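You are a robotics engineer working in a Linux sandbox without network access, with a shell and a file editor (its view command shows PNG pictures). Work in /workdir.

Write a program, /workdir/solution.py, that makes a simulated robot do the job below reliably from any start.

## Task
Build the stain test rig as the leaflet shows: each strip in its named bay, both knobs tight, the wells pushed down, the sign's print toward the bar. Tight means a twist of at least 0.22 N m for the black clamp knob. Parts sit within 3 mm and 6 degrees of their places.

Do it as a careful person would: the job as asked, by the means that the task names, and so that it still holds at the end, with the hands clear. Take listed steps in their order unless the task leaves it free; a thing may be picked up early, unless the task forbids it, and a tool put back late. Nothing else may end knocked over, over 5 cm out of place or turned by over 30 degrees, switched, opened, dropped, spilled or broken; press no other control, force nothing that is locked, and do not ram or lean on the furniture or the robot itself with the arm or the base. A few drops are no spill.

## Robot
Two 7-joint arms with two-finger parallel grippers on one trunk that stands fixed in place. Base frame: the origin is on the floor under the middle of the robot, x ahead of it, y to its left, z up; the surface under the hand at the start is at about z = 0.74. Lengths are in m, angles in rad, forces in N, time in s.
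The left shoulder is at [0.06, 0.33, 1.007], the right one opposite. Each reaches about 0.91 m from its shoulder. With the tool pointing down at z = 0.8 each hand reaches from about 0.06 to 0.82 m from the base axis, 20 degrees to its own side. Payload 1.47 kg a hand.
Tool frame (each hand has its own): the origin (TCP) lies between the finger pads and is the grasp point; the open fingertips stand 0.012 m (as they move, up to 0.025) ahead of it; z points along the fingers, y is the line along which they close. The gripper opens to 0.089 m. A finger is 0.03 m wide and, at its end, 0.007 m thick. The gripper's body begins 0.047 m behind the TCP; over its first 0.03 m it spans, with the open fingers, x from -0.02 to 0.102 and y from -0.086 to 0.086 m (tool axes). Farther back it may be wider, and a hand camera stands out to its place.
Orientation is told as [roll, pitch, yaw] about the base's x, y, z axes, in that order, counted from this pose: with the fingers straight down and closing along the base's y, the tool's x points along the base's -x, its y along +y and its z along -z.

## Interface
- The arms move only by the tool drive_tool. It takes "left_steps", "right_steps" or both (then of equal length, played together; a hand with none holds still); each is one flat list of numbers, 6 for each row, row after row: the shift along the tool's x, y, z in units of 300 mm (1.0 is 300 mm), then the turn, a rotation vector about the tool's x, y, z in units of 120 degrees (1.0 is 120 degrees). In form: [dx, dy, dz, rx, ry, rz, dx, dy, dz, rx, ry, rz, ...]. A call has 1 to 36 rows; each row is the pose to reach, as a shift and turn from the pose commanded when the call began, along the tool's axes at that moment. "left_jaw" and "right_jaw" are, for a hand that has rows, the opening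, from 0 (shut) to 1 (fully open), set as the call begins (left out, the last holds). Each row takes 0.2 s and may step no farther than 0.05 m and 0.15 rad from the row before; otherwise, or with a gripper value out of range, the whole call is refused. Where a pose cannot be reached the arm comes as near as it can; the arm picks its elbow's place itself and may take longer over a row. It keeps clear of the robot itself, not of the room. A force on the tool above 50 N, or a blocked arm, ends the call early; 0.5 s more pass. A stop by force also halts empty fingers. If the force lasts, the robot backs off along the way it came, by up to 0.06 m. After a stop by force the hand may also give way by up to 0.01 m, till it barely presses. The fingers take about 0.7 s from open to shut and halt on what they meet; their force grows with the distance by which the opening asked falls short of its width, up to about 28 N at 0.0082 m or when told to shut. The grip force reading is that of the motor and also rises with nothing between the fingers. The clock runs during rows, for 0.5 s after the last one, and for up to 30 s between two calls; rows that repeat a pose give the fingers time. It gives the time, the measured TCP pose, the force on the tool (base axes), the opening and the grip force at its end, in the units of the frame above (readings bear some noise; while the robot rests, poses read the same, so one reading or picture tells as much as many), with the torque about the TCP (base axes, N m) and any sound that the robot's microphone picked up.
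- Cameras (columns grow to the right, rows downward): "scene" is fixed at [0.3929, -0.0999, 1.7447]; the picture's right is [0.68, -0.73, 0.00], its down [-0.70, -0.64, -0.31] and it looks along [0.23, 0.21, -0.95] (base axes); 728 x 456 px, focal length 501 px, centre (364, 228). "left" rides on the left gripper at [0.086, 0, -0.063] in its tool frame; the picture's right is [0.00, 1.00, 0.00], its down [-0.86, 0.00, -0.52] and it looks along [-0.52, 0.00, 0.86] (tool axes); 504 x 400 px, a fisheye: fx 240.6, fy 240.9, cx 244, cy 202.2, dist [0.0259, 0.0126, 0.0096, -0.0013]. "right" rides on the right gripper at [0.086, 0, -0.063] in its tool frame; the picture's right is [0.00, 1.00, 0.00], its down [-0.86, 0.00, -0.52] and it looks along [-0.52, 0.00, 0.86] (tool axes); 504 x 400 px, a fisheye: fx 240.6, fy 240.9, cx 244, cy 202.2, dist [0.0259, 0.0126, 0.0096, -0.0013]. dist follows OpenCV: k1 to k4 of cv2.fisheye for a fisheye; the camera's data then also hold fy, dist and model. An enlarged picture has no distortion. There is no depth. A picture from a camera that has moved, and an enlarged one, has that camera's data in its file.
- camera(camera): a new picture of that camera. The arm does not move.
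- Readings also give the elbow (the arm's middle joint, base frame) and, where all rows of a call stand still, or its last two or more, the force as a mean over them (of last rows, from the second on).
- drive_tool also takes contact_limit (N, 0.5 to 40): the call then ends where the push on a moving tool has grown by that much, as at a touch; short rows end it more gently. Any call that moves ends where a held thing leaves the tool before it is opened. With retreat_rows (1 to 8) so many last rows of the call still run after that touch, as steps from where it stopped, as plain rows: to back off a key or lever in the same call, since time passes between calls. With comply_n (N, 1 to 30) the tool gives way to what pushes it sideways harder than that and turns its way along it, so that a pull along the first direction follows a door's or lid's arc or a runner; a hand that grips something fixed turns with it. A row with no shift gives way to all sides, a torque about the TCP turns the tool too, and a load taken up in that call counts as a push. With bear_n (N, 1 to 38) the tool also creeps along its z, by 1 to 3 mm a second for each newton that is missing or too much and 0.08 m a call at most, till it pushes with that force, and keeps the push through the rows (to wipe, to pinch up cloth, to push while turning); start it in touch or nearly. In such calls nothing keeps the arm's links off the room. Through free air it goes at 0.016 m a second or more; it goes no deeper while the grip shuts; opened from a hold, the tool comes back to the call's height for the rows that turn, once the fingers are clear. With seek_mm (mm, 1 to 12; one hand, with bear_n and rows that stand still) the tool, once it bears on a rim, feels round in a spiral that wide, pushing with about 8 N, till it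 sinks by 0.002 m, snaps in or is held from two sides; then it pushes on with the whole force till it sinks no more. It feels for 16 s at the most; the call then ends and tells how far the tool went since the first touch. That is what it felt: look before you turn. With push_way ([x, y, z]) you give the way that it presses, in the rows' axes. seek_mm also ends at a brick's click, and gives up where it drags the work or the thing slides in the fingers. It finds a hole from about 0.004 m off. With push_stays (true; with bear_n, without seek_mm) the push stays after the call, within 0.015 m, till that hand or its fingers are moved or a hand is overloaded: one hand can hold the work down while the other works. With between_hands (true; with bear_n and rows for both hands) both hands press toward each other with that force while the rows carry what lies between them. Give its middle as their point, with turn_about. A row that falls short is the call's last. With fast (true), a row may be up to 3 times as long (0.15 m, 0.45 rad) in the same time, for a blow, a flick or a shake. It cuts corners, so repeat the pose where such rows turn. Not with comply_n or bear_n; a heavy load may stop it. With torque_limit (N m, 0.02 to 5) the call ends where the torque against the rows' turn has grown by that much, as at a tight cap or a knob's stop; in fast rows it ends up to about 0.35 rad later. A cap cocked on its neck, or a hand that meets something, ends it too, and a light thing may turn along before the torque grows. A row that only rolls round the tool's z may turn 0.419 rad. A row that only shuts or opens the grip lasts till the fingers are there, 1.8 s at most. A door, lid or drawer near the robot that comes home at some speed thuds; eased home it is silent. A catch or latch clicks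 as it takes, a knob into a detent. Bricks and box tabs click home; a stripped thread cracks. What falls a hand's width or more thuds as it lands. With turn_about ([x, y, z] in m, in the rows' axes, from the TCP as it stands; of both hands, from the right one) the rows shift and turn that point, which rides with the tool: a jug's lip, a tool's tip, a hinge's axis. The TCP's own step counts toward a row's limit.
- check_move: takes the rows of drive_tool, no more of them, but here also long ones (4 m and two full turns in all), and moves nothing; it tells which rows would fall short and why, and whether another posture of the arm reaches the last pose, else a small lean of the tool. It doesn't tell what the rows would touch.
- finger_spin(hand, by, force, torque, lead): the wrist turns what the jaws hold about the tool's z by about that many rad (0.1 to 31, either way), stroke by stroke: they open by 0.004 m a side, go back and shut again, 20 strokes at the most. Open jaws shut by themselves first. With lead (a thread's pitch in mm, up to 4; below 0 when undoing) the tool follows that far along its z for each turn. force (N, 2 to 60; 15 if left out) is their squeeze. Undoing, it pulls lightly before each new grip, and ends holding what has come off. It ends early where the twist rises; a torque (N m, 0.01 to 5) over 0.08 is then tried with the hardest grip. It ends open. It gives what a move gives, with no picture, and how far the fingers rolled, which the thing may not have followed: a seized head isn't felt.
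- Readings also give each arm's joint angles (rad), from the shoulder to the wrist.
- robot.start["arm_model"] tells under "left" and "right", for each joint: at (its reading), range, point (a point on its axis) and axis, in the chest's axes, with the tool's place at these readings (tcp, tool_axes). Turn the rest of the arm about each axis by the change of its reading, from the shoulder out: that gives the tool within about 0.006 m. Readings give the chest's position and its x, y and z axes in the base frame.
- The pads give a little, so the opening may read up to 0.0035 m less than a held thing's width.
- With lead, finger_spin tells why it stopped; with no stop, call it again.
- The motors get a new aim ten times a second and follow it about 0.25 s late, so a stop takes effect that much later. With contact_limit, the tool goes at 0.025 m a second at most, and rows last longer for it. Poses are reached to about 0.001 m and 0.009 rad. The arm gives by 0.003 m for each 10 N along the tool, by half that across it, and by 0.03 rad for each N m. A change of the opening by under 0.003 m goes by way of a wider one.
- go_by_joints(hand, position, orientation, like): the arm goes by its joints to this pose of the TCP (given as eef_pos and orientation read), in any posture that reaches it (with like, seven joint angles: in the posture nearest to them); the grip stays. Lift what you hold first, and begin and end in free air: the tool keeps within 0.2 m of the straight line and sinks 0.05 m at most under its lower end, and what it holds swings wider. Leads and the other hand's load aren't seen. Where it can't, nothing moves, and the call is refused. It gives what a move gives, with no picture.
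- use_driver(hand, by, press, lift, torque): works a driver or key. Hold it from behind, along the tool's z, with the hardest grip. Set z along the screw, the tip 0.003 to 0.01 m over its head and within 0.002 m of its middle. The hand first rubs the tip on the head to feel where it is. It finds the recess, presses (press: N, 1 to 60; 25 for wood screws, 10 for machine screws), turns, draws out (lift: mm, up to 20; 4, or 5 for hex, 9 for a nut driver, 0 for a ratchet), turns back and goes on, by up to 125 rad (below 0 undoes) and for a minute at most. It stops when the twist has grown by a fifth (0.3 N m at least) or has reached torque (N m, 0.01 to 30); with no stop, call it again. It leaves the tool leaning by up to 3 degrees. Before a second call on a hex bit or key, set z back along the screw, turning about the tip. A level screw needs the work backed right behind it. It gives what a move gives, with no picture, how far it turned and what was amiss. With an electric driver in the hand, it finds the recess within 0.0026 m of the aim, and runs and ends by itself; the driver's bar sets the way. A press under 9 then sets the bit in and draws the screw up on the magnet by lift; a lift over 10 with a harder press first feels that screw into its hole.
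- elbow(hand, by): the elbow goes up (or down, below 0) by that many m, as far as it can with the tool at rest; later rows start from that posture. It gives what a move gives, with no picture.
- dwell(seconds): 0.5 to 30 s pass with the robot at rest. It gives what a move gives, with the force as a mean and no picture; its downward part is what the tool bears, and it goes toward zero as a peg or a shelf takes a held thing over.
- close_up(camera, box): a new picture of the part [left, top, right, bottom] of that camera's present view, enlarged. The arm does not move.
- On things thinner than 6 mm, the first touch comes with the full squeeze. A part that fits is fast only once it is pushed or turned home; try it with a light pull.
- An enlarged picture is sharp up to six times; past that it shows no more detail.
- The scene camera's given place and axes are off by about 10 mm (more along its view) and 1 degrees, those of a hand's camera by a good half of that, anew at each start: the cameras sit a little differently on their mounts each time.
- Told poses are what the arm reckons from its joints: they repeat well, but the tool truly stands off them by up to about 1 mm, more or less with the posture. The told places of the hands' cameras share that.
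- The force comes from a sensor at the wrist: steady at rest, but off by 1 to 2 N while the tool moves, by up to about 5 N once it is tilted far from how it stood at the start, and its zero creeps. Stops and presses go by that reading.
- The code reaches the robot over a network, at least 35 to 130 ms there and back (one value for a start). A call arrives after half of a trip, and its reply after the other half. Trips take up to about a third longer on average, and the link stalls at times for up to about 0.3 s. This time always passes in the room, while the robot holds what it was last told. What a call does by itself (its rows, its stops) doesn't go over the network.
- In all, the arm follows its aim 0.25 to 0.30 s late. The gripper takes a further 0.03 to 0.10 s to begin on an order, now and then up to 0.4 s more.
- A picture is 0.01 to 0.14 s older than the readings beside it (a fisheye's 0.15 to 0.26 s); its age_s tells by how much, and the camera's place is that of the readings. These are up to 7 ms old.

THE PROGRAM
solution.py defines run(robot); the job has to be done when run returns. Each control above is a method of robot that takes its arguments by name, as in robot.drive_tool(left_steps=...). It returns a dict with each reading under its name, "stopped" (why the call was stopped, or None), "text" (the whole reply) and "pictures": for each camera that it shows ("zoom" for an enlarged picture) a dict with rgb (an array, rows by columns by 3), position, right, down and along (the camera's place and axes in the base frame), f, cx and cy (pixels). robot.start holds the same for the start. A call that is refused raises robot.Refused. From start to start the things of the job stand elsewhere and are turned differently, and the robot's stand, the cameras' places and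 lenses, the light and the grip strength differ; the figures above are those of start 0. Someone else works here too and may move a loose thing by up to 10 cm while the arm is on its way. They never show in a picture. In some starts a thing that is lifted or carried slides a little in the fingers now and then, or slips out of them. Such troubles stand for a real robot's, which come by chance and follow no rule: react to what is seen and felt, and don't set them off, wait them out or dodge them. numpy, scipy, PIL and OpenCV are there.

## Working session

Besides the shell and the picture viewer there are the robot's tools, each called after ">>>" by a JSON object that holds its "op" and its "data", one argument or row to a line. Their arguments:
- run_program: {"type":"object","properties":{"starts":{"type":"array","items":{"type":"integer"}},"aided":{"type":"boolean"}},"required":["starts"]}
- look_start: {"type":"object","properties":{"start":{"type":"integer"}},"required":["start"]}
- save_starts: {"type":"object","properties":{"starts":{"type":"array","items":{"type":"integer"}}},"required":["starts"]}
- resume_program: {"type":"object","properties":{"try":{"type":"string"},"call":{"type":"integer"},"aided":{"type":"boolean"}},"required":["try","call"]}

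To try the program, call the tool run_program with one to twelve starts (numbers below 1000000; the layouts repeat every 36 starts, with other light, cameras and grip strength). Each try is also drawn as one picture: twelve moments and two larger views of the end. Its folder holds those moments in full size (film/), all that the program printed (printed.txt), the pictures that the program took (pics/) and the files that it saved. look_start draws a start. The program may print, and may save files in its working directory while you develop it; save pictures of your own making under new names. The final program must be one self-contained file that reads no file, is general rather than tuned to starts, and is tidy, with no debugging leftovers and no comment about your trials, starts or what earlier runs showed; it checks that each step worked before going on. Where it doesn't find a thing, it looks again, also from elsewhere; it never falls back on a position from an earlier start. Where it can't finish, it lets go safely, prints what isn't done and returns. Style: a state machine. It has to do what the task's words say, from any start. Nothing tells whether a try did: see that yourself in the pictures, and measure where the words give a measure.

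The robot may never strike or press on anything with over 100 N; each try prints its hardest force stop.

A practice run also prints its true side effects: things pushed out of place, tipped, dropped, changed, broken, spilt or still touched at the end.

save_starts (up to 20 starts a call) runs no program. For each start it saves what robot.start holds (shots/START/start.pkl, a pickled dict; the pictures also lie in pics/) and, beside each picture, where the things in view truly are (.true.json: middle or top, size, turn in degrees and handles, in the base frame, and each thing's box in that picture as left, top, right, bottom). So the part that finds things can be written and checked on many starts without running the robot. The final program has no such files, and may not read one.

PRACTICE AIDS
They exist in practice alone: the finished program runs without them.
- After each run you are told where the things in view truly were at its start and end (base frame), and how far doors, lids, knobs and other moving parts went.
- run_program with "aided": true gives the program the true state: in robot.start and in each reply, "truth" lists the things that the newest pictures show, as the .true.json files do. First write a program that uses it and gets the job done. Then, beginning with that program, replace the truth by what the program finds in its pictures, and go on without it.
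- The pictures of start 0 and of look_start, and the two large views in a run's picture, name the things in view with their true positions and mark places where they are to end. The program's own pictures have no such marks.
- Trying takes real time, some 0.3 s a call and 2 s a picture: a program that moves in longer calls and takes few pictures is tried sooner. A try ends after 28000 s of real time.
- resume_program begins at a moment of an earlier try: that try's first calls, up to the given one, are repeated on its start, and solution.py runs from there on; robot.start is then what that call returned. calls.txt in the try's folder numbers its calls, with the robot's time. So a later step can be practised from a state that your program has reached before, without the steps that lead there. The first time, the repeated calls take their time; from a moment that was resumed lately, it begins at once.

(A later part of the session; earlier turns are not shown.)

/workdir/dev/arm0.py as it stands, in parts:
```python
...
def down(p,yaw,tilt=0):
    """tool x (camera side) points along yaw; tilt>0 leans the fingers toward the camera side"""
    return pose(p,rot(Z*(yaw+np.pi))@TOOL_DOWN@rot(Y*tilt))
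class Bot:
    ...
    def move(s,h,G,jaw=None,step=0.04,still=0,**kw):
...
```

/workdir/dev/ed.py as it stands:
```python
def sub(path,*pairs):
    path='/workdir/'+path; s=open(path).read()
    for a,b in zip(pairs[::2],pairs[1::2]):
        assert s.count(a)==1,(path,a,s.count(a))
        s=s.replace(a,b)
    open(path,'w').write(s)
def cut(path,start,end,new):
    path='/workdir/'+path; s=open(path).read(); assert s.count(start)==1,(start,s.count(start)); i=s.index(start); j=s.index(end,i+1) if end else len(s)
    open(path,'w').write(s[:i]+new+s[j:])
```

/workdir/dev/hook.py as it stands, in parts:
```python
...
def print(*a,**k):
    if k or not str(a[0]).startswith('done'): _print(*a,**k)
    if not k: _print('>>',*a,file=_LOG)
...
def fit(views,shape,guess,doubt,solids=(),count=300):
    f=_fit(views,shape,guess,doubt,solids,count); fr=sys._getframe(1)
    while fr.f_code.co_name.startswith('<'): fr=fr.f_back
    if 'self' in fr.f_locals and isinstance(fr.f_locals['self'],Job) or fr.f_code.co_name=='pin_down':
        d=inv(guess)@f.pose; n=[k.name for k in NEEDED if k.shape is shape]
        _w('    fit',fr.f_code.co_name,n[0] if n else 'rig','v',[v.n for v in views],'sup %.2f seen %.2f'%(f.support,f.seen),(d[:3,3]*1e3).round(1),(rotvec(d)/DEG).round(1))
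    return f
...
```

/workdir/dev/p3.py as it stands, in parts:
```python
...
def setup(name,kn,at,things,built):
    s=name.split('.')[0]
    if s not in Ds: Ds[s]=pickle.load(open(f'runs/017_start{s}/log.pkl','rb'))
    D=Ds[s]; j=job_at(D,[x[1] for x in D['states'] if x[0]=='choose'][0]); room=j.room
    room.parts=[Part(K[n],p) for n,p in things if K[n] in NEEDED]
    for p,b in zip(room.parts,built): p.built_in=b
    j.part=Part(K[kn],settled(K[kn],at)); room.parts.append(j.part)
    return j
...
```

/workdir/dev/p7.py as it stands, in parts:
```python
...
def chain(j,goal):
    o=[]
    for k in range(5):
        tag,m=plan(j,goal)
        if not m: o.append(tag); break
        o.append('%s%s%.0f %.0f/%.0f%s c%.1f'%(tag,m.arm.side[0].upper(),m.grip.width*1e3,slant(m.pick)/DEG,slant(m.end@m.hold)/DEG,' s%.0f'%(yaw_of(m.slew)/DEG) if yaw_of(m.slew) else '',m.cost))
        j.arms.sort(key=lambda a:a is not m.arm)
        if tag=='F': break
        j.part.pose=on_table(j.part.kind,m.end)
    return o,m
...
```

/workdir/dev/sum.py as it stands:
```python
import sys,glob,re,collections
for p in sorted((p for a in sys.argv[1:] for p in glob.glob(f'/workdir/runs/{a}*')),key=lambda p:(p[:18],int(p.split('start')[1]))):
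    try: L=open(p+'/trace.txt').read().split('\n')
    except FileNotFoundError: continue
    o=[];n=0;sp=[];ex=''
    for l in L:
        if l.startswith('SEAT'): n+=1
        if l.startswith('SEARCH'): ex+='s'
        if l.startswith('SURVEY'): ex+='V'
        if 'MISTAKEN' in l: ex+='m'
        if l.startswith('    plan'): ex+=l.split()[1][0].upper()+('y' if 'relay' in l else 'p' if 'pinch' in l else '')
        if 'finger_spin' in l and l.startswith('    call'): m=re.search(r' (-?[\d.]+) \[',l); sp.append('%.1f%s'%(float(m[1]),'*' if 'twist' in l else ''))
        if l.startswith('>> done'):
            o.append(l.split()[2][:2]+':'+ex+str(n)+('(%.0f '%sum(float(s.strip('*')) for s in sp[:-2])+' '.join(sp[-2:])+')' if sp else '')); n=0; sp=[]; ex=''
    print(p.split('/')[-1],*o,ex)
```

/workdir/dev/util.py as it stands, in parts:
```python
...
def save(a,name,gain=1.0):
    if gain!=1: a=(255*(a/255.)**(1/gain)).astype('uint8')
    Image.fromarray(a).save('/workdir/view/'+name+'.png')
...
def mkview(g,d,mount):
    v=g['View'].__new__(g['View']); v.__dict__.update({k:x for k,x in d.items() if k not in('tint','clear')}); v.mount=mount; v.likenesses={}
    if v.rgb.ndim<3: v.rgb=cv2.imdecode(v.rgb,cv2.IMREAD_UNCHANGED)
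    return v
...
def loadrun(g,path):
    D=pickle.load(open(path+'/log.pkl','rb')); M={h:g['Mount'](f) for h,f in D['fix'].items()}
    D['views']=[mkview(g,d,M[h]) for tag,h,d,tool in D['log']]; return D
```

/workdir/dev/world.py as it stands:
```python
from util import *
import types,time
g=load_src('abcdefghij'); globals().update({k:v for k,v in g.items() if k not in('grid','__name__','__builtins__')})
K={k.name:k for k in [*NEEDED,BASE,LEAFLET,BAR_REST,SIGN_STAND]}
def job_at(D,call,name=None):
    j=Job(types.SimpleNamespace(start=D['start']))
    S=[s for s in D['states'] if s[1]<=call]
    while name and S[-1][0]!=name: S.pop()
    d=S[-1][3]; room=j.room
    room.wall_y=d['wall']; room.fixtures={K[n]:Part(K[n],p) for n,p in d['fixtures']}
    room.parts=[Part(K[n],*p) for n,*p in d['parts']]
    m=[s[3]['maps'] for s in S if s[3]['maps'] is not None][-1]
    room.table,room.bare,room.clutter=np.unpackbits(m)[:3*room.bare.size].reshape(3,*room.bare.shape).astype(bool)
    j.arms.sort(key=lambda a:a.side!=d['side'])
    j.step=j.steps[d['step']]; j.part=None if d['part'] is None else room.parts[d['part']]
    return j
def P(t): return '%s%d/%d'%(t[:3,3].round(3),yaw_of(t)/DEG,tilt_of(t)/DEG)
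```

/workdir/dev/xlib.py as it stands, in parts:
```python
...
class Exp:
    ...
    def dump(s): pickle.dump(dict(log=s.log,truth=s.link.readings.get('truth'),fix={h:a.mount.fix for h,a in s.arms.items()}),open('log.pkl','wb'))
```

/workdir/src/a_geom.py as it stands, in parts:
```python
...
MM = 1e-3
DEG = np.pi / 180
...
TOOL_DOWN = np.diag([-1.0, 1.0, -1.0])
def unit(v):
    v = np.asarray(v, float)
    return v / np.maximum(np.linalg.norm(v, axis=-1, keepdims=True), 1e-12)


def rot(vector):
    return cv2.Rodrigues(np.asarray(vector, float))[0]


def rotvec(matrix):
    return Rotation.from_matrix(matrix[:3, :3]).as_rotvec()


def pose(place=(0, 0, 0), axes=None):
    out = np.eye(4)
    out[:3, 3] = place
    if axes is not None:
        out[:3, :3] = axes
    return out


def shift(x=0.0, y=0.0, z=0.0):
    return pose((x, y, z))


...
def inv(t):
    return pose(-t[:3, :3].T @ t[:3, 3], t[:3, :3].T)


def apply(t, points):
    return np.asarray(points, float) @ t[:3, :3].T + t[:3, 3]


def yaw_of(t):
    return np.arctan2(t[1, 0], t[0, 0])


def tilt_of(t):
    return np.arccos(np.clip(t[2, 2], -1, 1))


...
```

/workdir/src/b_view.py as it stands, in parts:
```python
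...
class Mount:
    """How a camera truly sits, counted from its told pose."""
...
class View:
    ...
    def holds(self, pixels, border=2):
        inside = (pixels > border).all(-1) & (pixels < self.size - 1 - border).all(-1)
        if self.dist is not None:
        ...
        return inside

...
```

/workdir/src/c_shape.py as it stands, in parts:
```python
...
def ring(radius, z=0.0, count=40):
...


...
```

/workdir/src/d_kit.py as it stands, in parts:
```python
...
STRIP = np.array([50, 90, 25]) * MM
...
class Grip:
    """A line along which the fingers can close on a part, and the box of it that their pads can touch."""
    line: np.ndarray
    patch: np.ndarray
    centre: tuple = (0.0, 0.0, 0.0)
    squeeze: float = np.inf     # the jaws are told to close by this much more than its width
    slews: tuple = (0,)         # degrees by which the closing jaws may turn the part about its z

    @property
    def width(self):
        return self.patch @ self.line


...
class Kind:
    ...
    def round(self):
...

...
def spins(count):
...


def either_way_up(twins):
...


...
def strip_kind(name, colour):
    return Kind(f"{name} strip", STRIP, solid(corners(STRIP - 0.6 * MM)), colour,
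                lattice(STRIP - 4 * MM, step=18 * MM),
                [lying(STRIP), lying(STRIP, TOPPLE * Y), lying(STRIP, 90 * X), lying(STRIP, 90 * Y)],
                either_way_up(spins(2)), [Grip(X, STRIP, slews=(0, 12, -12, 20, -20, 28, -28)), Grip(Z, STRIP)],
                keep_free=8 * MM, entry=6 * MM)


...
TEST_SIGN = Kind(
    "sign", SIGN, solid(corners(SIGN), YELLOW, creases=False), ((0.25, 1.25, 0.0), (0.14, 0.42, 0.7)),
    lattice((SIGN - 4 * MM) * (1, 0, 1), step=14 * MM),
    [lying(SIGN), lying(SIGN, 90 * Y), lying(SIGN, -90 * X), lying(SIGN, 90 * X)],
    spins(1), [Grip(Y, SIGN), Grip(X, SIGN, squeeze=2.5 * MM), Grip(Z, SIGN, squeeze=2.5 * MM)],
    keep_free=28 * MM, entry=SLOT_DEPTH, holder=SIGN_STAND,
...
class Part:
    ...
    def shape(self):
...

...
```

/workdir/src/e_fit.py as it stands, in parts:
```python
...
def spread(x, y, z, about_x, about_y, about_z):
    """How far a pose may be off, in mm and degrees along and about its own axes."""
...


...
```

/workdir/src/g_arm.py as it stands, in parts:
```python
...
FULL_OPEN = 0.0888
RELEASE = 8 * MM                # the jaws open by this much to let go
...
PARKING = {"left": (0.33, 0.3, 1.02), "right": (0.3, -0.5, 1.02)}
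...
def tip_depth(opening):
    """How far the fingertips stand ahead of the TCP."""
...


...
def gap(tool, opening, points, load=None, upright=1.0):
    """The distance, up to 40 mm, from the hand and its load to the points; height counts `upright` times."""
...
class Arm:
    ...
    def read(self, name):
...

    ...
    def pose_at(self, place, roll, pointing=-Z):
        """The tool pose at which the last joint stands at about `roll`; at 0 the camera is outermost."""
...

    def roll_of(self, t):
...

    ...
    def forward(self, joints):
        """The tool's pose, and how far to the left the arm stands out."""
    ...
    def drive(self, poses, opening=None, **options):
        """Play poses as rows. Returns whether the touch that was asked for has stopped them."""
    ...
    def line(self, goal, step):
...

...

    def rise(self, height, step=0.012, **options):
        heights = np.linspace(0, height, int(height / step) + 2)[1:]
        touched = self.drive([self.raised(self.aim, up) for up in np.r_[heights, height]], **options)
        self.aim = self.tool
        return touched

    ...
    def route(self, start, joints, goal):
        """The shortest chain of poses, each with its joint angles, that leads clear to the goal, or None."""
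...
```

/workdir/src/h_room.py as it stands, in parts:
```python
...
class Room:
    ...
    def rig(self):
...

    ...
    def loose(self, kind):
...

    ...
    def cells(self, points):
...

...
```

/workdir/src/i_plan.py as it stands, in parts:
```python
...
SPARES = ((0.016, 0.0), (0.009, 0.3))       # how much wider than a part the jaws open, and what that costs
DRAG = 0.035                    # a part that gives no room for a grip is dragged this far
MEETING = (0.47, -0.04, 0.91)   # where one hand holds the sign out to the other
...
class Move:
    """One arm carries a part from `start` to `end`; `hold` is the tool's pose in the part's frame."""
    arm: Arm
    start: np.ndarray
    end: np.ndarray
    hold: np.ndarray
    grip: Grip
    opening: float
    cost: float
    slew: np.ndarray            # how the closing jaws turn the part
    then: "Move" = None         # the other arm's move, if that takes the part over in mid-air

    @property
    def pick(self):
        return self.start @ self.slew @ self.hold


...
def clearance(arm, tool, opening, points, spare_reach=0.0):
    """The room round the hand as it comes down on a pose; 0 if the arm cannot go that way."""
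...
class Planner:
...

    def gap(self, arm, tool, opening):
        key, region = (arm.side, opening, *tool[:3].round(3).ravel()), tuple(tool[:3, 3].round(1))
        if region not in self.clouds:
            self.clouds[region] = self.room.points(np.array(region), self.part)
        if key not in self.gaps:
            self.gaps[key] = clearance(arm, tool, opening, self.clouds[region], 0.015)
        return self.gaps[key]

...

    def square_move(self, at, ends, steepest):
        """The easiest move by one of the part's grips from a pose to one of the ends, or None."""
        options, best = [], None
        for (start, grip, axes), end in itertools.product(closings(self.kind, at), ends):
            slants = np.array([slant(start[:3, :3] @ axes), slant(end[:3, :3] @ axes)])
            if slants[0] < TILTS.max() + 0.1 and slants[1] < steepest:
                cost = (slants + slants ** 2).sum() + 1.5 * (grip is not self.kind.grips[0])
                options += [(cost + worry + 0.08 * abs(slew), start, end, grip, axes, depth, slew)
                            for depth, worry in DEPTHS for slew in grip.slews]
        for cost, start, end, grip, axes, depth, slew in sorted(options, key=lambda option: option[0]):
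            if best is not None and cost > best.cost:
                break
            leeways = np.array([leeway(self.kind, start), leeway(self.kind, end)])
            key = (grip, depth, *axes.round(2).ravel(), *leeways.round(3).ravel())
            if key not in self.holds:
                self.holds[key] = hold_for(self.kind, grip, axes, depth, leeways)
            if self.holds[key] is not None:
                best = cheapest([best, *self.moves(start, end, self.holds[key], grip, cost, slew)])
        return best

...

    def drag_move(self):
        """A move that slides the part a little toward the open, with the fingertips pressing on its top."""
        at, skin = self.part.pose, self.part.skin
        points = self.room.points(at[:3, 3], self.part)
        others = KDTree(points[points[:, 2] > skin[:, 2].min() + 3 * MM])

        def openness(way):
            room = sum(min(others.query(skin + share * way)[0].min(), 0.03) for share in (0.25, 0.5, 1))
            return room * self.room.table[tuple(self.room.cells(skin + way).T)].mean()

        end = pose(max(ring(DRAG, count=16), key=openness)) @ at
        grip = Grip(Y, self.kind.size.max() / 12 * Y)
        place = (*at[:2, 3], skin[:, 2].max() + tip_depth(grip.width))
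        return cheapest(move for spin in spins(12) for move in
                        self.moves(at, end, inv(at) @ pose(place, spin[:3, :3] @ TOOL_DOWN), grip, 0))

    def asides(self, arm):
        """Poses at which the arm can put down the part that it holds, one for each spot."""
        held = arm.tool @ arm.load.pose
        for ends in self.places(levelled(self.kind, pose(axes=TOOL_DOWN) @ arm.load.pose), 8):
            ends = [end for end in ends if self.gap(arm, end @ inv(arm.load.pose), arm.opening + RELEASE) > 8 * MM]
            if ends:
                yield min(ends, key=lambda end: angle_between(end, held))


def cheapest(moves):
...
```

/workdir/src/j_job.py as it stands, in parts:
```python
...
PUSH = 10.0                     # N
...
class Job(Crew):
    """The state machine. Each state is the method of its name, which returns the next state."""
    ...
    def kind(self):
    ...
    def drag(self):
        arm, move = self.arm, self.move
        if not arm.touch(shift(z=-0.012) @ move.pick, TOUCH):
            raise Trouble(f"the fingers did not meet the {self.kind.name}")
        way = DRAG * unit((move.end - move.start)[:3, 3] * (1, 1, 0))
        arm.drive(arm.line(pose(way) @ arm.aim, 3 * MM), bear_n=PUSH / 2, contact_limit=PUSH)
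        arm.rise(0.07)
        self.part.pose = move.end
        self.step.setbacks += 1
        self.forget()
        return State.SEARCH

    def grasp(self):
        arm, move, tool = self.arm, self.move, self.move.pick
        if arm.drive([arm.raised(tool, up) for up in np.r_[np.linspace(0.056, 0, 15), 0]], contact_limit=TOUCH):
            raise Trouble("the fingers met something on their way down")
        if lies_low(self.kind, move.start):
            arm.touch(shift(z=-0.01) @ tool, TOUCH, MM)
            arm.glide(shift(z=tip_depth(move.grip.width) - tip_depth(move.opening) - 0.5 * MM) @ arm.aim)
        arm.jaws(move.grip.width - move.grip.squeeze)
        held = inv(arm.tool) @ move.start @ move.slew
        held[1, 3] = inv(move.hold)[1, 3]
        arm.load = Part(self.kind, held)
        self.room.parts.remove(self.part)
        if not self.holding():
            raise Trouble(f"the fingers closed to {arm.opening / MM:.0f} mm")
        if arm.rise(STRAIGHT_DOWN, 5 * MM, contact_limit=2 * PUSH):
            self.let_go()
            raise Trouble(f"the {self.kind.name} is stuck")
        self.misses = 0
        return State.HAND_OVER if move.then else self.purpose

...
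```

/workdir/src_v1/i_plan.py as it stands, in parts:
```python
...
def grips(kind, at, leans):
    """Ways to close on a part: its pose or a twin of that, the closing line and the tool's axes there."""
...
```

View /workdir/view/a.png

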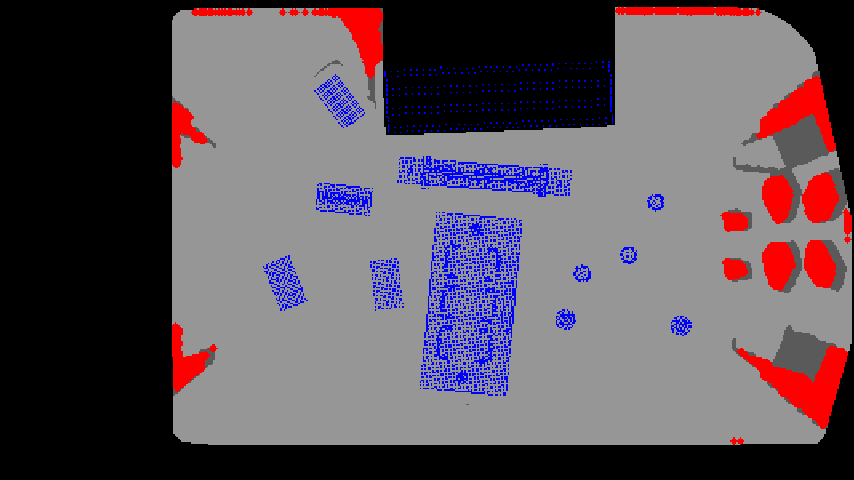

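```bash
cd /workdir && cat > /tmp/e5.py <<'EOF'
import sys; sys.path.insert(0,'dev')
from ed import *
sub('src/d_kit.py','''    slews: tuple = (0,)         # degrees by which the closing jaws may turn the part about its z
''','',
'''                either_way_up(spins(2)), [Grip(X, STRIP, slews=(0, 12, -12, 20, -20, 28, -28)), Grip(Z, STRIP)],
                keep_free=8 * MM, entry=6 * MM)''','''                either_way_up(spins(2)), [Grip(X, STRIP), Grip(Z, STRIP)], keep_free=8 * MM, entry=6 * MM)''')
sub('src/i_plan.py','''    slew: np.ndarray            # how the closing jaws turn the part
''','','self.start @ self.slew @ self.hold','self.start @ self.hold',
'''                options += [(cost + worry + 0.08 * abs(slew), start, end, grip, axes, depth, slew)
                            for depth, worry in DEPTHS for slew in grip.slews]
        for cost, start, end, grip, axes, depth, slew in''',
'''                options += [(cost + worry, start, end, grip, axes, depth) for depth, worry in DEPTHS]
        for cost, start, end, grip, axes, depth in''',
'self.holds[key], grip, cost, slew)])','self.holds[key], grip, cost)])','DRAG = 0.035 ','DRAG = 0.045 ')
cut('src/i_plan.py','    def gap(self, arm, tool, opening):','    def square_move','''    def gap(self, arm, tool, opening, spare_reach=0.015):
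        key, region = (arm.side, opening, *tool[:3].round(3).ravel()), tuple(tool[:3, 3].round(1))
        if region not in self.clouds:
            self.clouds[region] = self.room.points(np.array(region), self.part)
        if key not in self.gaps:
            self.gaps[key] = clearance(arm, tool, opening, self.clouds[region], spare_reach)
        return self.gaps[key]

    def repeats(self, pick):
        """How often the fingers have gone for much the same spot in vain."""
        return sum(np.linalg.norm(apply(pick, 0.02 * Z) - apply(old, 0.02 * Z)) < 0.015
                   and abs(pick[:3, 1] @ old[:3, 1]) > 0.98 for old in self.room.picks)

    def moves(self, start, end, hold, grip, cost):
        """The moves with this hold that an arm has room for."""
        pick, put = start @ hold, end @ hold
        repeats = self.repeats(pick)
        for (rank, arm), (spare, worry) in itertools.product(enumerate(self.arms), SPARES):
            opening = min(grip.width + spare, FULL_OPEN)
            first = repeats < 3 and self.gap(arm, pick, opening, 2 * MM)
            second = first > 3 * MM and self.gap(arm, put, grip.width + RELEASE)
            if second > 3 * MM:
                extra = (worry + 0.1 * rank + 0.8 * repeats
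                         + sum(max(0, 1 - g / 0.012) ** 2 for g in (first, second))
                         + 0.02 * (arm.roll_of(pick) ** 2 + arm.roll_of(put) ** 2)
                         + 0.5 * np.linalg.norm(start[:3, 3] - arm.shoulder) - 0.3)
                yield Move(arm, start, end, hold, grip, opening, cost + extra)

''')
cut('src/i_plan.py','    def drag_move(self):','    def asides','''    def drag_move(self):
        """A move that slides the part toward the open and into reach, with the fingertips pressing on its top."""
        at, skin, room = self.part.pose, self.part.skin, self.room
        if np.ptp(skin[:, 2]) > 0.055:      # it would topple
            return None
        points = room.points(at[:3, 3], self.part)
        others = KDTree(points[points[:, 2] > skin[:, 2].min() + 3 * MM])

        def gain(way):
            spaces = [min(others.query(skin + share * way)[0].min(), 0.06) for share in (0.25, 0.5, 1)]
            stretch = min(np.linalg.norm(at[:3, 3] + way - arm.shoulder) for arm in self.arms)
            return sum(spaces) + room.table[tuple(room.cells(skin + way).T)].mean() - max(stretch, 0.7)

        end, grip = pose(max(ring(DRAG, count=24), key=gain)) @ at, Grip(Y, self.kind.size.max() / 12 * Y)
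        options = []
        for spin, lean in itertools.product(spins(24), np.array([0, 16, 30, 42]) * DEG):
            tips = pose((*at[:2, 3], skin[:, 2].max() + 0.016 * np.sin(lean)), rot(-Y * lean) @ TOOL_DOWN)
            tool = pose(tips[:3, 3], (spin @ tips)[:3, :3]) @ shift(z=-tip_depth(grip.width))
            options += self.moves(at, end, inv(at) @ tool, grip, 3 * lean)
        return cheapest(options)

''')
sub('src/i_plan.py','''            tips = pose((*at[:2, 3], skin[:, 2].max() + 0.016 * np.sin(lean)), rot(-Y * lean) @ TOOL_DOWN)
            tool = pose(tips[:3, 3], (spin @ tips)[:3, :3]) @ shift(z=-tip_depth(grip.width))
''','''            tips = shift(*at[:2, 3], skin[:, 2].max() + 0.016 * np.sin(lean))
            tool = tips @ spin @ pose(axes=rot(-Y * lean) @ TOOL_DOWN) @ shift(z=-tip_depth(grip.width))
''')
sub('src/j_job.py',' @ move.start @ move.slew\n',' @ move.start\n',
'''        way = DRAG * unit((move.end - move.start)[:3, 3] * (1, 1, 0))
        arm.drive(arm.line(pose(way) @ arm.aim, 3 * MM), bear_n=PUSH / 2, contact_limit=PUSH)
''','''        arm.wipe(DRAG * unit((move.end - move.start)[:3, 3] * (1, 1, 0)), 0.6 * PUSH)
''')
sub('src/g_arm.py','''    def rise(self''','''    def wipe(self, way, force):
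        """Go sideways while bearing down."""
        self.drive(self.line(pose(way) @ self.aim, 3 * MM), bear_n=force, push_way=(-self.aim[2, :3]).tolist(),
                   contact_limit=3 * force)

    def rise(self''')
sub('dev/p7.py',"' s%.0f'%(yaw_of(m.slew)/DEG) if yaw_of(m.slew) else ''","' off%.0f'%(m.grip.centre[0]*1e3) if m.grip.centre[0] else ''")
EOF
python /tmp/e5.py && ./mk.sh dev/hook.py && time python dev/p7.py; cat > dev/p5.py <<'EOF'
# routes from every known start pose
from world import *
S={p:pickle.load(open(p,'rb')) for p in glob.glob('shots/*/start.pkl')}
S.update({p:pickle.load(open(p,'rb'))['start'] for p in glob.glob('runs/026*/log.pkl')}); o=[]
for p,s in S.items():
    j=Job(types.SimpleNamespace(start=s)); L,R=j.arms; r=[]
    for a,goal in ((R,R.pose_at(PARKING['right'],-1.2)),(L,pose((.58,.08,1.0),rot(Z*np.pi/2)@TOOL_DOWN@rot(Y*10*DEG))),(L,L.pose_at(PARKING['left'],1.2))):
        l=a.route(a.tool,a.read('joint angles'),goal); r.append(len(l) if l else 0)
    o.append(''.join(map(str,r)))
    if 0 in r: print(p,r,L.tool[:3,3],L.read('joint angles'),L.forward(L.read('joint angles'))[1])
print(*o); T=np.array([np.r_[s['left_eef_pos'],s['right_eef_pos']] for s in S.values()]); print(T.min(0),T.max(0))
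EOF
python dev/p5.py
```

```text
3 compo[0.86 0.16] dL8 30/30 c1.9, FL50 24/24 c1.4
6 clamp[ 0.74 -0.  ] FL46 0/0 off122 c1.7
15 well[ 0.87 -0.39] rR30 32/32 c1.9, FR30 0/0 c-0.0
21 sign[0.61 0.3 ] rL3 50/40 c3.0, FL3 50/40 c2.9
30 clamp[ 0.75 -0.  ] FL46 8/8 off122 c2.0
35 sign[0.58 0.28] rL3 50/40 c3.0, FL3 50/40 c2.9
36
111 112 112 112 111 111 112 112 112 112 112 112 111 112 112 112 112 112 112 112 112 111 111 112 112 112 112 111 112 112 111 111 112 112 122 111 111 212 112 112 112 112 112 112 111 111 111 111
[ 0.2246  0.0708  0.9832  0.3127 -0.6408  0.9815] [ 0.5553  0.5739  1.0921  0.5904 -0.0574  1.0919]
real	1m32.168s
user	1m31.683s
sys	0m0.712s
```

```bash
cd /workdir && grep -ho "sign\[[^]]*\][^ ]*" runs/026_start35/trace.txt runs/022_start21/trace.txt | head -4; python - <<'EOF'
import sys; sys.path.insert(0,'dev')
from ed import *
sub('src/i_plan.py','''1.5 * (grip is not self.kind.grips[0])
''','''1.5 * (grip is not self.kind.grips[0]) + 8 * grip.centre[0]
''')
EOF
python dev/p7.py 6 30; cat > dev/p8.py <<'EOF'
from p7 import *
for s,c in ((35,415),(50,981),(53,740),(47,320)):
    D=pickle.load(open(f'runs/026_start{s}/log.pkl','rb')); j=job_at(D,c,'choose'); j.part=j.room.loose(j.kind)[0]; t=time.time(); a=j.part.pose; print(s,chain(j,j.goal)[0],(inv(j.room.rig)@a)[:3,3],(inv(j.room.rig)@j.part.pose)[:3,3],'%.0fs'%(time.time()-t))
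import p3
for name,kn,at,things,built in p3.F:
    j=p3.setup(name,kn,at,things,built); kind=K[kn]; room=j.room; goal=room.rig@[s for s in j.steps if s.kind is kind][0].place
    room.parts=[p for p in room.parts if p is j.part or p.built_in or np.abs(apply(inv(room.rig),p.pose[:3,3])[:2]/(.24,.14)).max()>1]
    o=chain(j,goal)[0]
    if o[0][0]!='F' or 'clamp' in kn: print(name,kn[:5],'%.0f'%(tilt_of(at)/DEG),','.join(x.split(' c')[0] for x in o),end=' | ',flush=True)
EOF
python dev/p8.py; ./mk.sh dev/hook.py
```

```text
sign[0.579 0.283 0.782]61/179?
sign[0.605 0.298 0.782]54/179?
6 clamp[ 0.74 -0.  ] FL46 32/32 c2.0
30 clamp[ 0.75 -0.  ] FL46 40/40 c2.6
36
35 ['FL46 46/0 off68 c4.0'] [0.0064 0.0437 0.0269] [0.0064 0.0437 0.0269] 1s
50 ['FL46 53/24 c3.0'] [-0.0004 -0.0596  0.0211] [-0.0004 -0.0596  0.0211] 0s
53 ['dL27 0/0 c-0.0', 'FL46 0/0 c-0.0'] [-0.0008 -0.1087 -0.0102] [-0.0065 -0.1533 -0.01  ] 7s
47 ['FL46 0/0 c0.8'] [-0.1565  0.1206 -0.0099] [-0.1565  0.1206 -0.0099] 0s
4.0 clamp 0 FL46 0/0 | 4.4 well 60 rL30 24/36,FL30 0/0 | 5.1 clamp 24 FL46 34/24 | 5.2 knob 171 rL35 50/33,FL35 66/24 | 5.5 well 55 rL30 11/55,FL30 0/0 | 5.6 well 87 rR30 50/37,FL30 0/0 | 5.7 sign 91 rL60 1/8,FR80 0/48 | 6.0 clamp 10 FL46 9/4 | 6.2 knob 90 pR38 0/0,FL35 66/24 | 7.3 knob 90 pL35 0/0,rR35 0/0,FR35 66/24 | 7.6 well 89 rR30 50/39,FR30 0/0 | 8.0 knob 89 dL3 16/16,dL3 16/16,pL35 0/0,rL35 32/58,FL35 0/0 | 8.1 knob 179 pR19 0/0,rR35 58/32,FR35 66/24 | 8.5 sign 76 pL62 0/0,FL80 0/48 | 9.1 clamp 0 FR46 0/0 off68 | 9.3 knob 179 rR35 59/32,FL35 66/24 | 9.7 sign 42 rL80 16/26,FL3 0/0 | 10.3 clamp 17 FL46 16/1 | 10.4 knob 159 rrL35 8/13,rL35 58/32,FL35 66/24 | 10.5 knob 179 rR35 58/31,FR35 66/24 | 10.6 well 86 rL36 32/42,FL30 66/24 | 10.7 well 91 rL30 18/75,FR30 0/0 | 10.8 well 91 rR30 19/75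,FR30 0/0 | 10.9 sign 91 rR60 40/38,FL3 50/40 | 11.1 knob 179 rR35 58/32,FR35 66/24 | 11.2 well 91 rR30 13/1,FR30 66/24 | 11.4 well 91 rR30 19/75,FR30 0/0 | 
```

>>> {"op": "run_program", "data": {
  "starts": [39,52]
}}

```text
start 39: the program ran to its end; ended at 947 s after 374 calls; force stops 0; side effects: none; picture: runs/027_start39/film.png
truly, at the start (base frame, m): test rig base middle [0.48, -0.082, 0.773], turned 174.0 degrees; plastic test strip middle [0.517, 0.078, 0.752], turned -84.0 degrees; pine test strip middle [0.518, 0.269, 0.752], turned 111.0 degrees; composite test strip middle [0.859, 0.164, 0.752], turned 127.0 degrees; red clamp bar middle [0.718, -0.107, 0.757], turned -94.0 degrees; white stain well middle [0.536, -0.292, 0.758], turned 176.0 degrees; white stain well middle [0.671, -0.429, 0.758], turned -162.0 degrees; white stain well middle [0.572, -0.378, 0.758], turned 165.0 degrees; yellow test sign middle [0.675, 0.157, 0.782], turned -96.0 degrees; black clamp knob middle [0.44, -0.476, 0.751], turned -148.0 degrees; black clamp knob middle [0.45, -0.26, 0.751], turned -120.0 degrees
truly, at the end (base frame, m): test rig base middle [0.479, -0.082, 0.773], turned 174.0 degrees; plastic test strip middle [0.556, -0.085, 0.767], turned 174.0 degrees; pine test strip middle [0.48, -0.077, 0.767], turned -5.0 degrees; composite test strip middle [0.404, -0.07, 0.767], turned 174.0 degrees; red clamp bar middle [0.479, -0.078, 0.785], turned 174.0 degrees; white stain well middle [0.555, -0.085, 0.798], turned 169.0 degrees; white stain well middle [0.404, -0.07, 0.798], turned -131.0 degrees; white stain well middle [0.48, -0.077, 0.798], turned -130.0 degrees; yellow test sign middle [0.473, -0.15,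 0.785], turned 174.0 degrees; black clamp knob middle [0.34, -0.064, 0.801], turned -79.0 degrees; black clamp knob middle [0.619, -0.091, 0.801], turned 103.0 degrees; east letter tile middle [0.543, -0.58, 0.75], turned -170.0 degrees; orange compass point middle [0.551, -0.66, 0.75], turned 86.0 degrees; south letter tile middle [0.633, -0.58, 0.75], turned 5.0 degrees; cream compass point middle [0.556, -0.739, 0.75], turned -82.0 degrees
The rig is built.

start 52: the program ran to its end; ended at 927 s after 390 calls; force stops 0; side effects: none; picture: runs/027_start52/film.png
truly, at the start (base frame, m): test rig base middle [0.45, 0.094, 0.773], turned -16.0 degrees; plastic test strip middle [0.57, 0.397, 0.752], turned -86.0 degrees; pine test strip middle [0.607, 0.301, 0.752], turned 8.0 degrees; composite test strip middle [0.367, 0.361, 0.752], turned 65.0 degrees; red clamp bar middle [0.7, 0.112, 0.757], turned -84.0 degrees; white stain well middle [0.616, -0.093, 0.758], turned 74.0 degrees; white stain well middle [0.678, -0.234, 0.758], turned 80.0 degrees; white stain well middle [0.421, -0.262, 0.758], turned 81.0 degrees; yellow test sign middle [0.715, 0.41, 0.782], turned -67.0 degrees; black clamp knob middle [0.519, -0.112, 0.751], turned 135.0 degrees; black clamp knob middle [0.665, -0.288, 0.751], turned 94.0 degrees; east letter tile middle [0.543, -0.38, 0.75], turned -170.0 degrees; south letter tile middle [0.633, -0.38, 0.75], turned 5.0 degrees; orange compass point middle [0.551, -0.46, 0.75], turned 86.0 degrees; cream compass point middle [0.676, -0.46, 0.75], turned 95.0 degrees; cream compass point middle [0.556, -0.539, 0.75], turned -82.0 degrees
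truly, at the end (base frame, m): test rig base middle [0.45, 0.094, 0.773], turned -16.0 degrees; plastic test strip middle [0.376, 0.112, 0.767], turned 164.0 degrees; pine test strip middle [0.449, 0.09, 0.767], turned -16.0 degrees; composite test strip middle [0.522, 0.069, 0.767], turned -16.0 degrees; red clamp bar middle [0.448, 0.09, 0.785], turned -16.0 degrees; white stain well middle [0.375, 0.111, 0.798], turned 91.0 degrees; white stain well middle [0.521, 0.069, 0.798], turned 125.0 degrees; white stain well middle [0.448, 0.09, 0.798], turned 56.0 degrees; yellow test sign middle [0.47, 0.159, 0.785], turned -16.0 degrees; black clamp knob middle [0.314, 0.129, 0.801], turned 87.0 degrees; black clamp knob middle [0.583, 0.05, 0.801], turned 87.0 degrees; cream compass point middle [0.556, -0.539, 0.75], turned -82.0 degrees; orange compass point middle [0.551, -0.46, 0.75], turned 86.0 degrees; east letter tile middle [0.543, -0.38, 0.75], turned -170.0 degrees; south letter tile middle [0.633, -0.38, 0.75], turned 5.0 degrees
sign in its slot, print toward the bar, check: the sign does not sit as it should
The rig is built.
```

```bash
cd /workdir && cp -r src src_v2; grep -A14 "DRAG slants" runs/027_start39/trace.txt | sed 's/stopped in.*muc//'| cut -c1-170; echo; grep -B18 -A14 "does not sit" runs/027_start52/trace.txt | sed 's/stopped in.*muc//' | cut -c1-170; python dev/sum.py 027
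```

```text
    plan left DRAG slants 30 30 open 24 cost 1.88 [0.859 0.163 0.752]127/0 [0.827 0.195 0.752]127/0 cpu 2.4
APPROACH call 96 view 28 left [ 0.4806 -0.0759  0.8562] 0.058
    fit approach composite strip v [28] sup 0.88 seen 1.00 [0.4 0.  0.5] [ 0.1  1.2 -0.2]
DRAG call 102 view 29 left [0.8494 0.1727 0.8541] 0.0231
    call 103 drive_tool t 156.1    [0.8505, 0.1728, 0.794] [0.5, -0.3, 0.3] 0.0231
    off aim wipe 104 [ 1.8  0.3 -0.1] [ 2.  -0.3  5.6]
    off aim rise 105 [-0.4  0.3 -6.6] [0.4 0.1 0. ]
SEARCH call 105 view 29 left [0.8174 0.205  0.8574] 0.0231
    fallen 0.94[0.828 0.196 0.752]-52/0 0.92[0.828 0.195 0.751]-52/1 0.91[0.828 0.195 0.751]127/1
SEARCH call 116 view 32 left [0.7465 0.2088 0.9301] 0.0888
EXAMINE call 116 view 32 left [0.7465 0.2088 0.9301] 0.0888
    fit pin_down composite strip v [32, 34, 36] sup 0.82 seen 1.00 [ 0. -0. -0.] [0. 0. 0.]
    -> [0.828 0.195 0.752]-52/1 sure
CHOOSE call 128 view 38 left [0.7627 0.2066 0.854 ] 0.0888
    plan left  slants 32 32 open 66 cost 1.99 [0.828 0.195 0.752]-52/1 [ 0.404 -0.07   0.768]-5/0 cpu 0.1

    fit measure_hold sign v [78] sup 0.96 seen 0.46 [-1.6  0.1  0.6] [-0.2 -0.6  0.1]
    fit measure_hold sign v [78] sup 0.99 seen 0.47 [-1.7 -0.  -3. ] [-0.1 -4.2  0.2]
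    fit measure_hold sign v [78] sup 0.99 seen 0.47 [-2.3 -0.1 -4.2] [-0.  -4.8  0.2]
    fit refit_rig rig v [78, 79] sup 0.69 seen 0.40 [0.3 0.9 0.6] [-0.1  0.  -0. ]
    fit refit_rig rig v [78, 79] sup 0.69 seen 0.40 [0.3 0.9 0.6] [-0.1  0.  -0. ]
SEAT call 313 view 80 left [0.4689 0.1601 0.9072] 0.0028
    fit measure_hold sign v [80] sup 1.00 seen 0.47 [ 0.2  0.2 -0.1] [ 0.2  1.6 -0.1]
    fit measure_hold sign v [80] sup 1.00 seen 0.47 [2.2 0.3 3.1] [ 0.   3.6 -0.1]
    fit measure_hold sign v [80] sup 1.00 seen 0.47 [2.6 0.3 3.7] [ 0.   3.9 -0.1]
    fit refit_rig rig v [80, 81] sup 0.63 seen 0.30 [ 0.1 -0.1  1.1] [-0.   0.1  0. ]
    fit refit_rig rig v [80, 81] sup 0.63 seen 0.30 [ 0.1 -0.1  1.1] [-0.   0.1  0. ]
    call 319 drive_tool t 819.7 h   [0.4733, 0.1594, 0.8208] [-0.5, -0.2, 1.1] 0.0028
    call 320 drive_tool t 824.5 stopped in row 2 (left hand): it sank and bears again, or is held from   [0.472, 0.1591, 0.8145] [-0.1, -0.1, 1.1] 0.0028
    call 322 drive_tool t 827.8 h   [0.473, 0.159, 0.8136] [-0.2, -0.1, 0.7] 0.0028
CHECK call 324 view 82 left [0.4717 0.1593 0.8835] 0.0109
    fit refit_rig rig v [82, 83] sup 0.61 seen 0.39 [-0.   0.4  0.5] [ 0.  0. -0.]
    fit refit_rig rig v [82, 83] sup 0.61 seen 0.39 [-0.   0.4  0.5] [ 0.  0. -0.]
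    fit seated sign v [82] sup 1.00 seen 0.68 [ 1.6 -0.4  3.9] [-0.3  7.7  0. ]
>> sign in its slot, print toward the bar, check: the sign does not sit as it should
RECOVER call 329 view 84 left [0.47   0.1604 0.8853] 0.0887
SEARCH call 329 view 84 left [0.47   0.1604 0.8853] 0.0887
    fit refit_rig rig v [84, 85, 86] sup 0.65 seen 0.46 [-0.2 -0.1  0.4] [ 0.   0.1 -0.1]
    fit refit_rig rig v [84, 85, 86] sup 0.65 seen 0.46 [-0.2 -0.1  0.4] [ 0.   0.1 -0.1]
    fallen 0.90[0.471 0.16  0.79 ]-16/7 0.90[0.471 0.16  0.79 ]-16/7 0.90[0.471 0.16  0.79 ]-16/8
SEARCH call 338 view 87 left [0.4692 0.1606 0.9305] 0.0887
EXAMINE call 338 view 87 left [0.4692 0.1606 0.9305] 0.0887
    fit pin_down sign v [87, 89, 91] sup 0.88 seen 0.67 [-0. -0. -0.] [ 0.  -0.1  0. ]
    -> [0.471 0.16  0.79 ]-16/7 sure
CHOOSE call 350 view 93 left [0.4713 0.1602 0.89  ] 0.0887
    plan left  slants 0 7 open 19 cost 0.10 [0.471 0.16  0.79 ]-16/7 [0.469 0.161 0.785]-16/0 cpu 0.1
APPROACH call 350 view 93 left [0.4713 0.1602 0.89  ] 0.0887
    fit approach sign v [93] sup 1.00 seen 0.68 [ 0.2  0.1 -0.3] [-0.7  0.5 -0.1]
GRASP call 357 view 94 left [0.473  0.1605 0.8753] 0.0195
027_start39 pl:VL1 pi:L1 co:LssL1 cl:R1 kn:R1(38 0.0* 0.0*) kn:R1(38 0.0* 0.0*) we:R1 we:R1 we:R1 si:L1 
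027_start52 pl:VL1 pi:L1 co:L1 cl:L1 kn:L1(38 0.0* 0.0*) kn:R1(38 0.0* 0.0*) we:R1 we:R1 we:R1 si:LssL2 
```

```bash
cd /workdir && python - <<'EOF'
import sys; sys.path.insert(0,'dev')
from world import *
D=loadrun(g,'runs/027_start52'); V=D['views']
print(V[78].rgb.shape,V[80].rgb.shape)
D2=loadrun(g,'runs/027_start39'); k=[i for i,l in enumerate(D2['log']) if l[0]=='line_up'][-1]
save(np.hstack([cv2.resize(v.rgb,(int(v.rgb.shape[1]*700/v.rgb.shape[0]),700)) for v in (V[78],V[80],D2['views'][k],V[81])]),'a',1.3)
EOF
```

```text
(504, 504, 3) (504, 504, 3)
```

View /workdir/view/a.png

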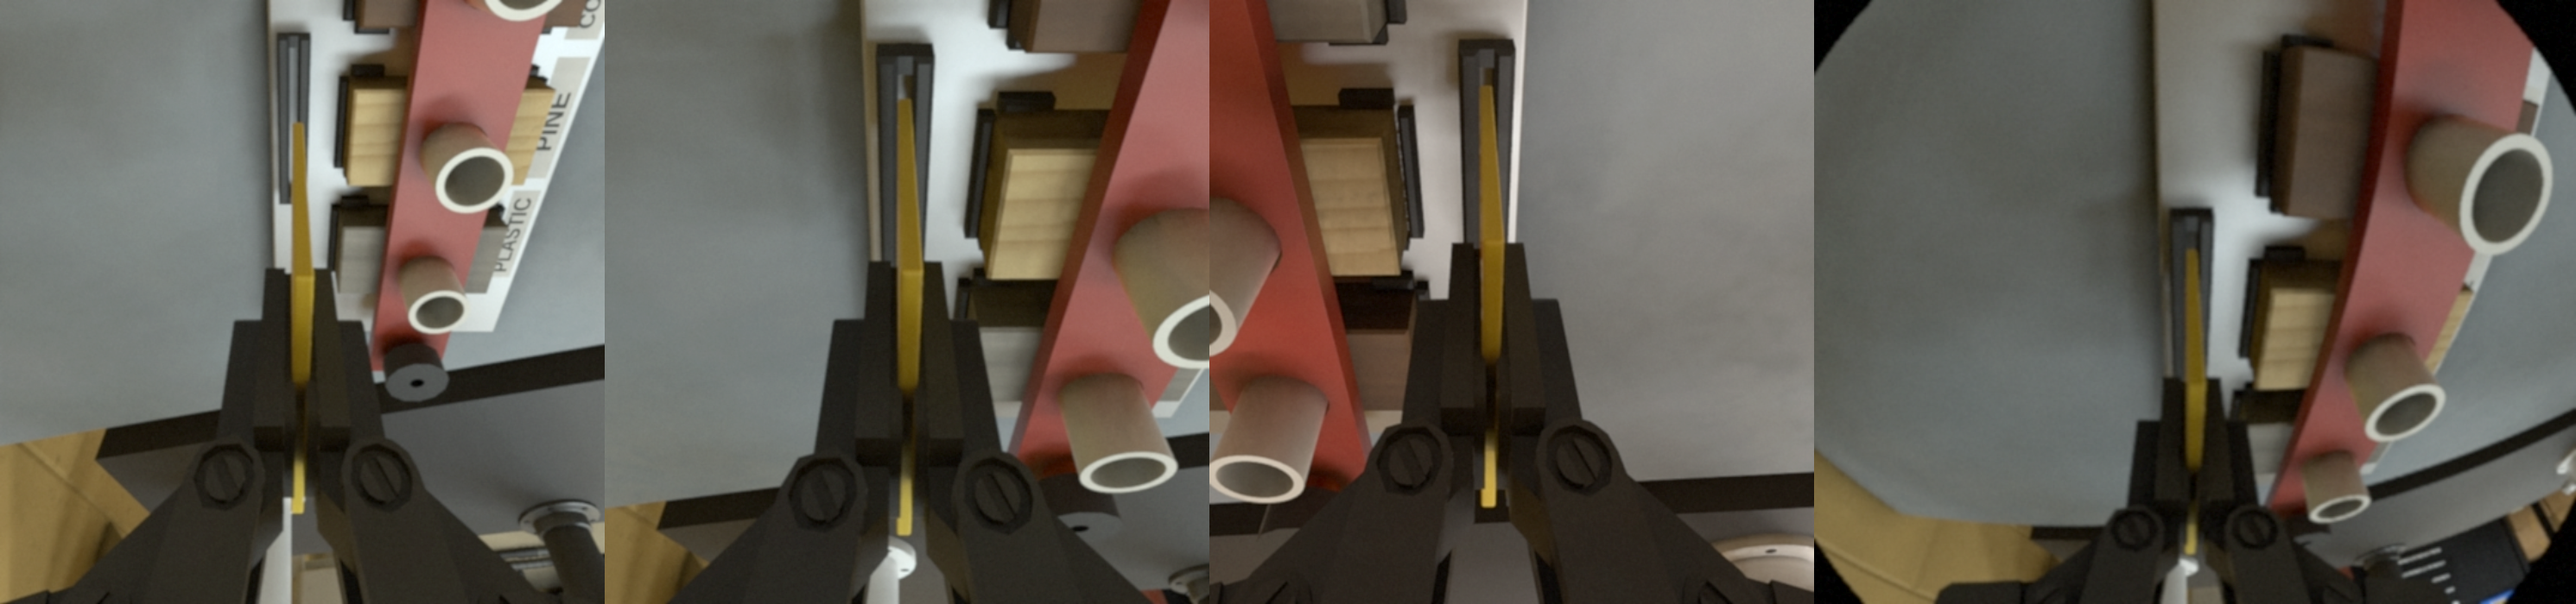

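```bash
cd /workdir && cat > dev/m12.py <<'EOF'
# collect held-sign views
from world import *
out=[]
for p in sorted(glob.glob('runs/02[2-9]*/log.pkl')+glob.glob('runs/017*/log.pkl')+glob.glob('runs/03*/log.pkl')):
    if p[5:8] in ('026','024','025'): continue
    D=pickle.load(open(p,'rb')); S=D['states']
    for i,(n,c,v,d) in enumerate(S):
        if n=='carry' and d['step']==9 and d.get('load') is not None and i+1<len(S) and S[i+1][2]>v and abs(d['load'][1,1])>.9:
            ks=[v]+([S[i+1][2]] if S[i+1][0]=='seat' and i+2<len(S) and S[i+2][2]>S[i+1][2] else [])
            out.append((p[5:-8],d['load'],[(D['log'][k][2],D['fix'][D['log'][k][1]],D['log'][k][3]) for k in ks]))
pickle.dump(out,open('dev/signs.pkl','wb')); print(len(out))
EOF
python dev/m12.py; cat > dev/m13.py <<'EOF'
from world import *
L=pickle.load(open('dev/signs.pkl','rb'))
def run(shape,slide,count=300):
    R=[]
    for n,load,vs in L:
        r=[]
        for d,fix,tool in (vs*2)[:2]:
            v=mkview(g,d,Mount(fix)); f=fit([v],shape,tool@load,spread(min(slide,7),.7,min(slide,7),.3,slide,.3),(),count); e=inv(tool@load)@f.pose; s=np.sign(load[0,0])
            r.append([s*e[0,3]*1e3,e[2,3]*1e3,s*rotvec(e)[1]/DEG,f.support])
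        R.append(r)
    return np.array(R)
if __name__=='__main__':
    A=run(TEST_SIGN.shape,1.5); B=run(TEST_SIGN.shape,6)
    for (n,l,_),a,b in zip(L,A,B): print(n,'%.0f'%(180-tilt_of(l)/DEG),a[0].round(1)[:3],'%.2f'%a[0,3],b[0].round(1)[:3],'%.2f'%b[0,3],b[1].round(1)[:3])
EOF
python dev/m13.py
```

```text
26
017_start10 17 [ 0.1 -0.2 -0.1] 1.00 [-0.3 -1.9 -0.3] 1.00 [ 0.1 -0.2 -0.1]
017_start4 0 [-1.8  0.2 -0.7] 0.93 [-4.7 -5.9 -2.9] 0.89 [-2.  -7.4 -1.3]
017_start5 0 [ 0.1  0.6 -0.3] 1.00 [ 0.1  0.7 -0.4] 1.00 [0.2 1.1 0.2]
017_start7 0 [ 0.2  0.9 -0.7] 1.00 [1.5 3.4 0.2] 1.00 [2.1 4.2 1.1]
017_start8 17 [-1.4  0.7 -0.7] 0.87 [-1.   1.5  0. ] 0.88 [-1.1  1.4 -0.7]
017_start9 0 [0.3 0.3 0.1] 0.88 [0.3 0.3 0.1] 0.86 [2.5 5.1 1.7]
022_start12 0 [-0.   0.2 -0.2] 1.00 [ 0.1  0.4 -0.1] 1.00 [-0.1  0.5 -0. ]
022_start13 40 [-1.3  1.3  0.4] 1.00 [0.7 4.3 5.6] 1.00 [-1.2  2.3  1.5]
022_start20 41 [-1.   0.  -1.6] 0.74 [-7.6 -0.7 -4.9] 0.83 [-2.5 -2.9 -6. ]
023_start23 0 [-0.2  0.3 -0.2] 1.00 [-0.1  0.5 -0.1] 1.00 [0.6 2.4 0.2]
023_start24 0 [-1.   0.7 -0.5] 1.00 [-1.   0.9 -0.8] 1.00 [-0.8  0.2 -0.6]
023_start25 0 [-1.2 -0.1 -0.1] 0.44 [-5.4 -2.7 -1.3] 0.49 [-5.4 -2.7 -1.3]
023_start26 16 [ 0.3  0.6 -0.2] 1.00 [1.1 4.7 0.3] 0.98 [1.1 4.7 0.3]
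023_start26 0 [-0.2  1.8 -1.5] 1.00 [-0.3  2.9 -4.1] 0.99 [-0.   2.6 -2.4]
023_start27 8 [ 0.   0.6 -0.5] 1.00 [-0.   0.8 -0.8] 1.00 [-0.   0.8 -0.8]
023_start27 0 [ 0.2  0.  -0.4] 1.00 [ 0.1 -0.2 -0.6] 1.00 [1.1 2.1 0. ]
023_start28 0 [-1.4  0.7 -0.9] 1.00 [-1.4  0.9 -1.4] 1.00 [-0.8  0.3 -0.3]
023_start29 0 [ 0.   0.3 -0.7] 0.95 [ 0.1  0.7 -1.4] 0.94 [ 0.3  0.7 -0.6]
023_start30 0 [0.2 0.6 0.3] 1.00 [0.2 0.6 0.4] 1.00 [0.4 0.7 0.2]
023_start31 40 [0.3 0.7 0.1] 1.00 [0.6 1.3 1.1] 1.00 [1.3 1.2 1.4]
023_start32 16 [ 0.6  1.  -0.5] 0.98 [1.6 6.7 0.1] 0.98 [2.  7.4 0.3]
023_start33 0 [ 0.7  0.1 -0.1] 1.00 [1.3 1.1 0.2] 1.00 [ 0.2 -0.4 -0.3]
023_start34 16 [ 0.1 -0.  -0.3] 1.00 [ 0.1 -0.2 -0.3] 1.00 [ 0.2 -0.3 -0.4]
027_start39 0 [ 0.3  0.4 -0.6] 0.93 [ 0.4  0.5 -0.7] 0.99 [ 0.4  0.7 -0.7]
027_start52 0 [-1.6  0.6 -0.6] 0.96 [-1.7 -3.  -4.2] 0.99 [ 0.6  1.  -0.3]
027_start52 7 [-0.6 -0.2 -1.9] 0.97 [-3.  -5.7 -4.9] 0.96 [ 1.1  3.4 -0.9]
```

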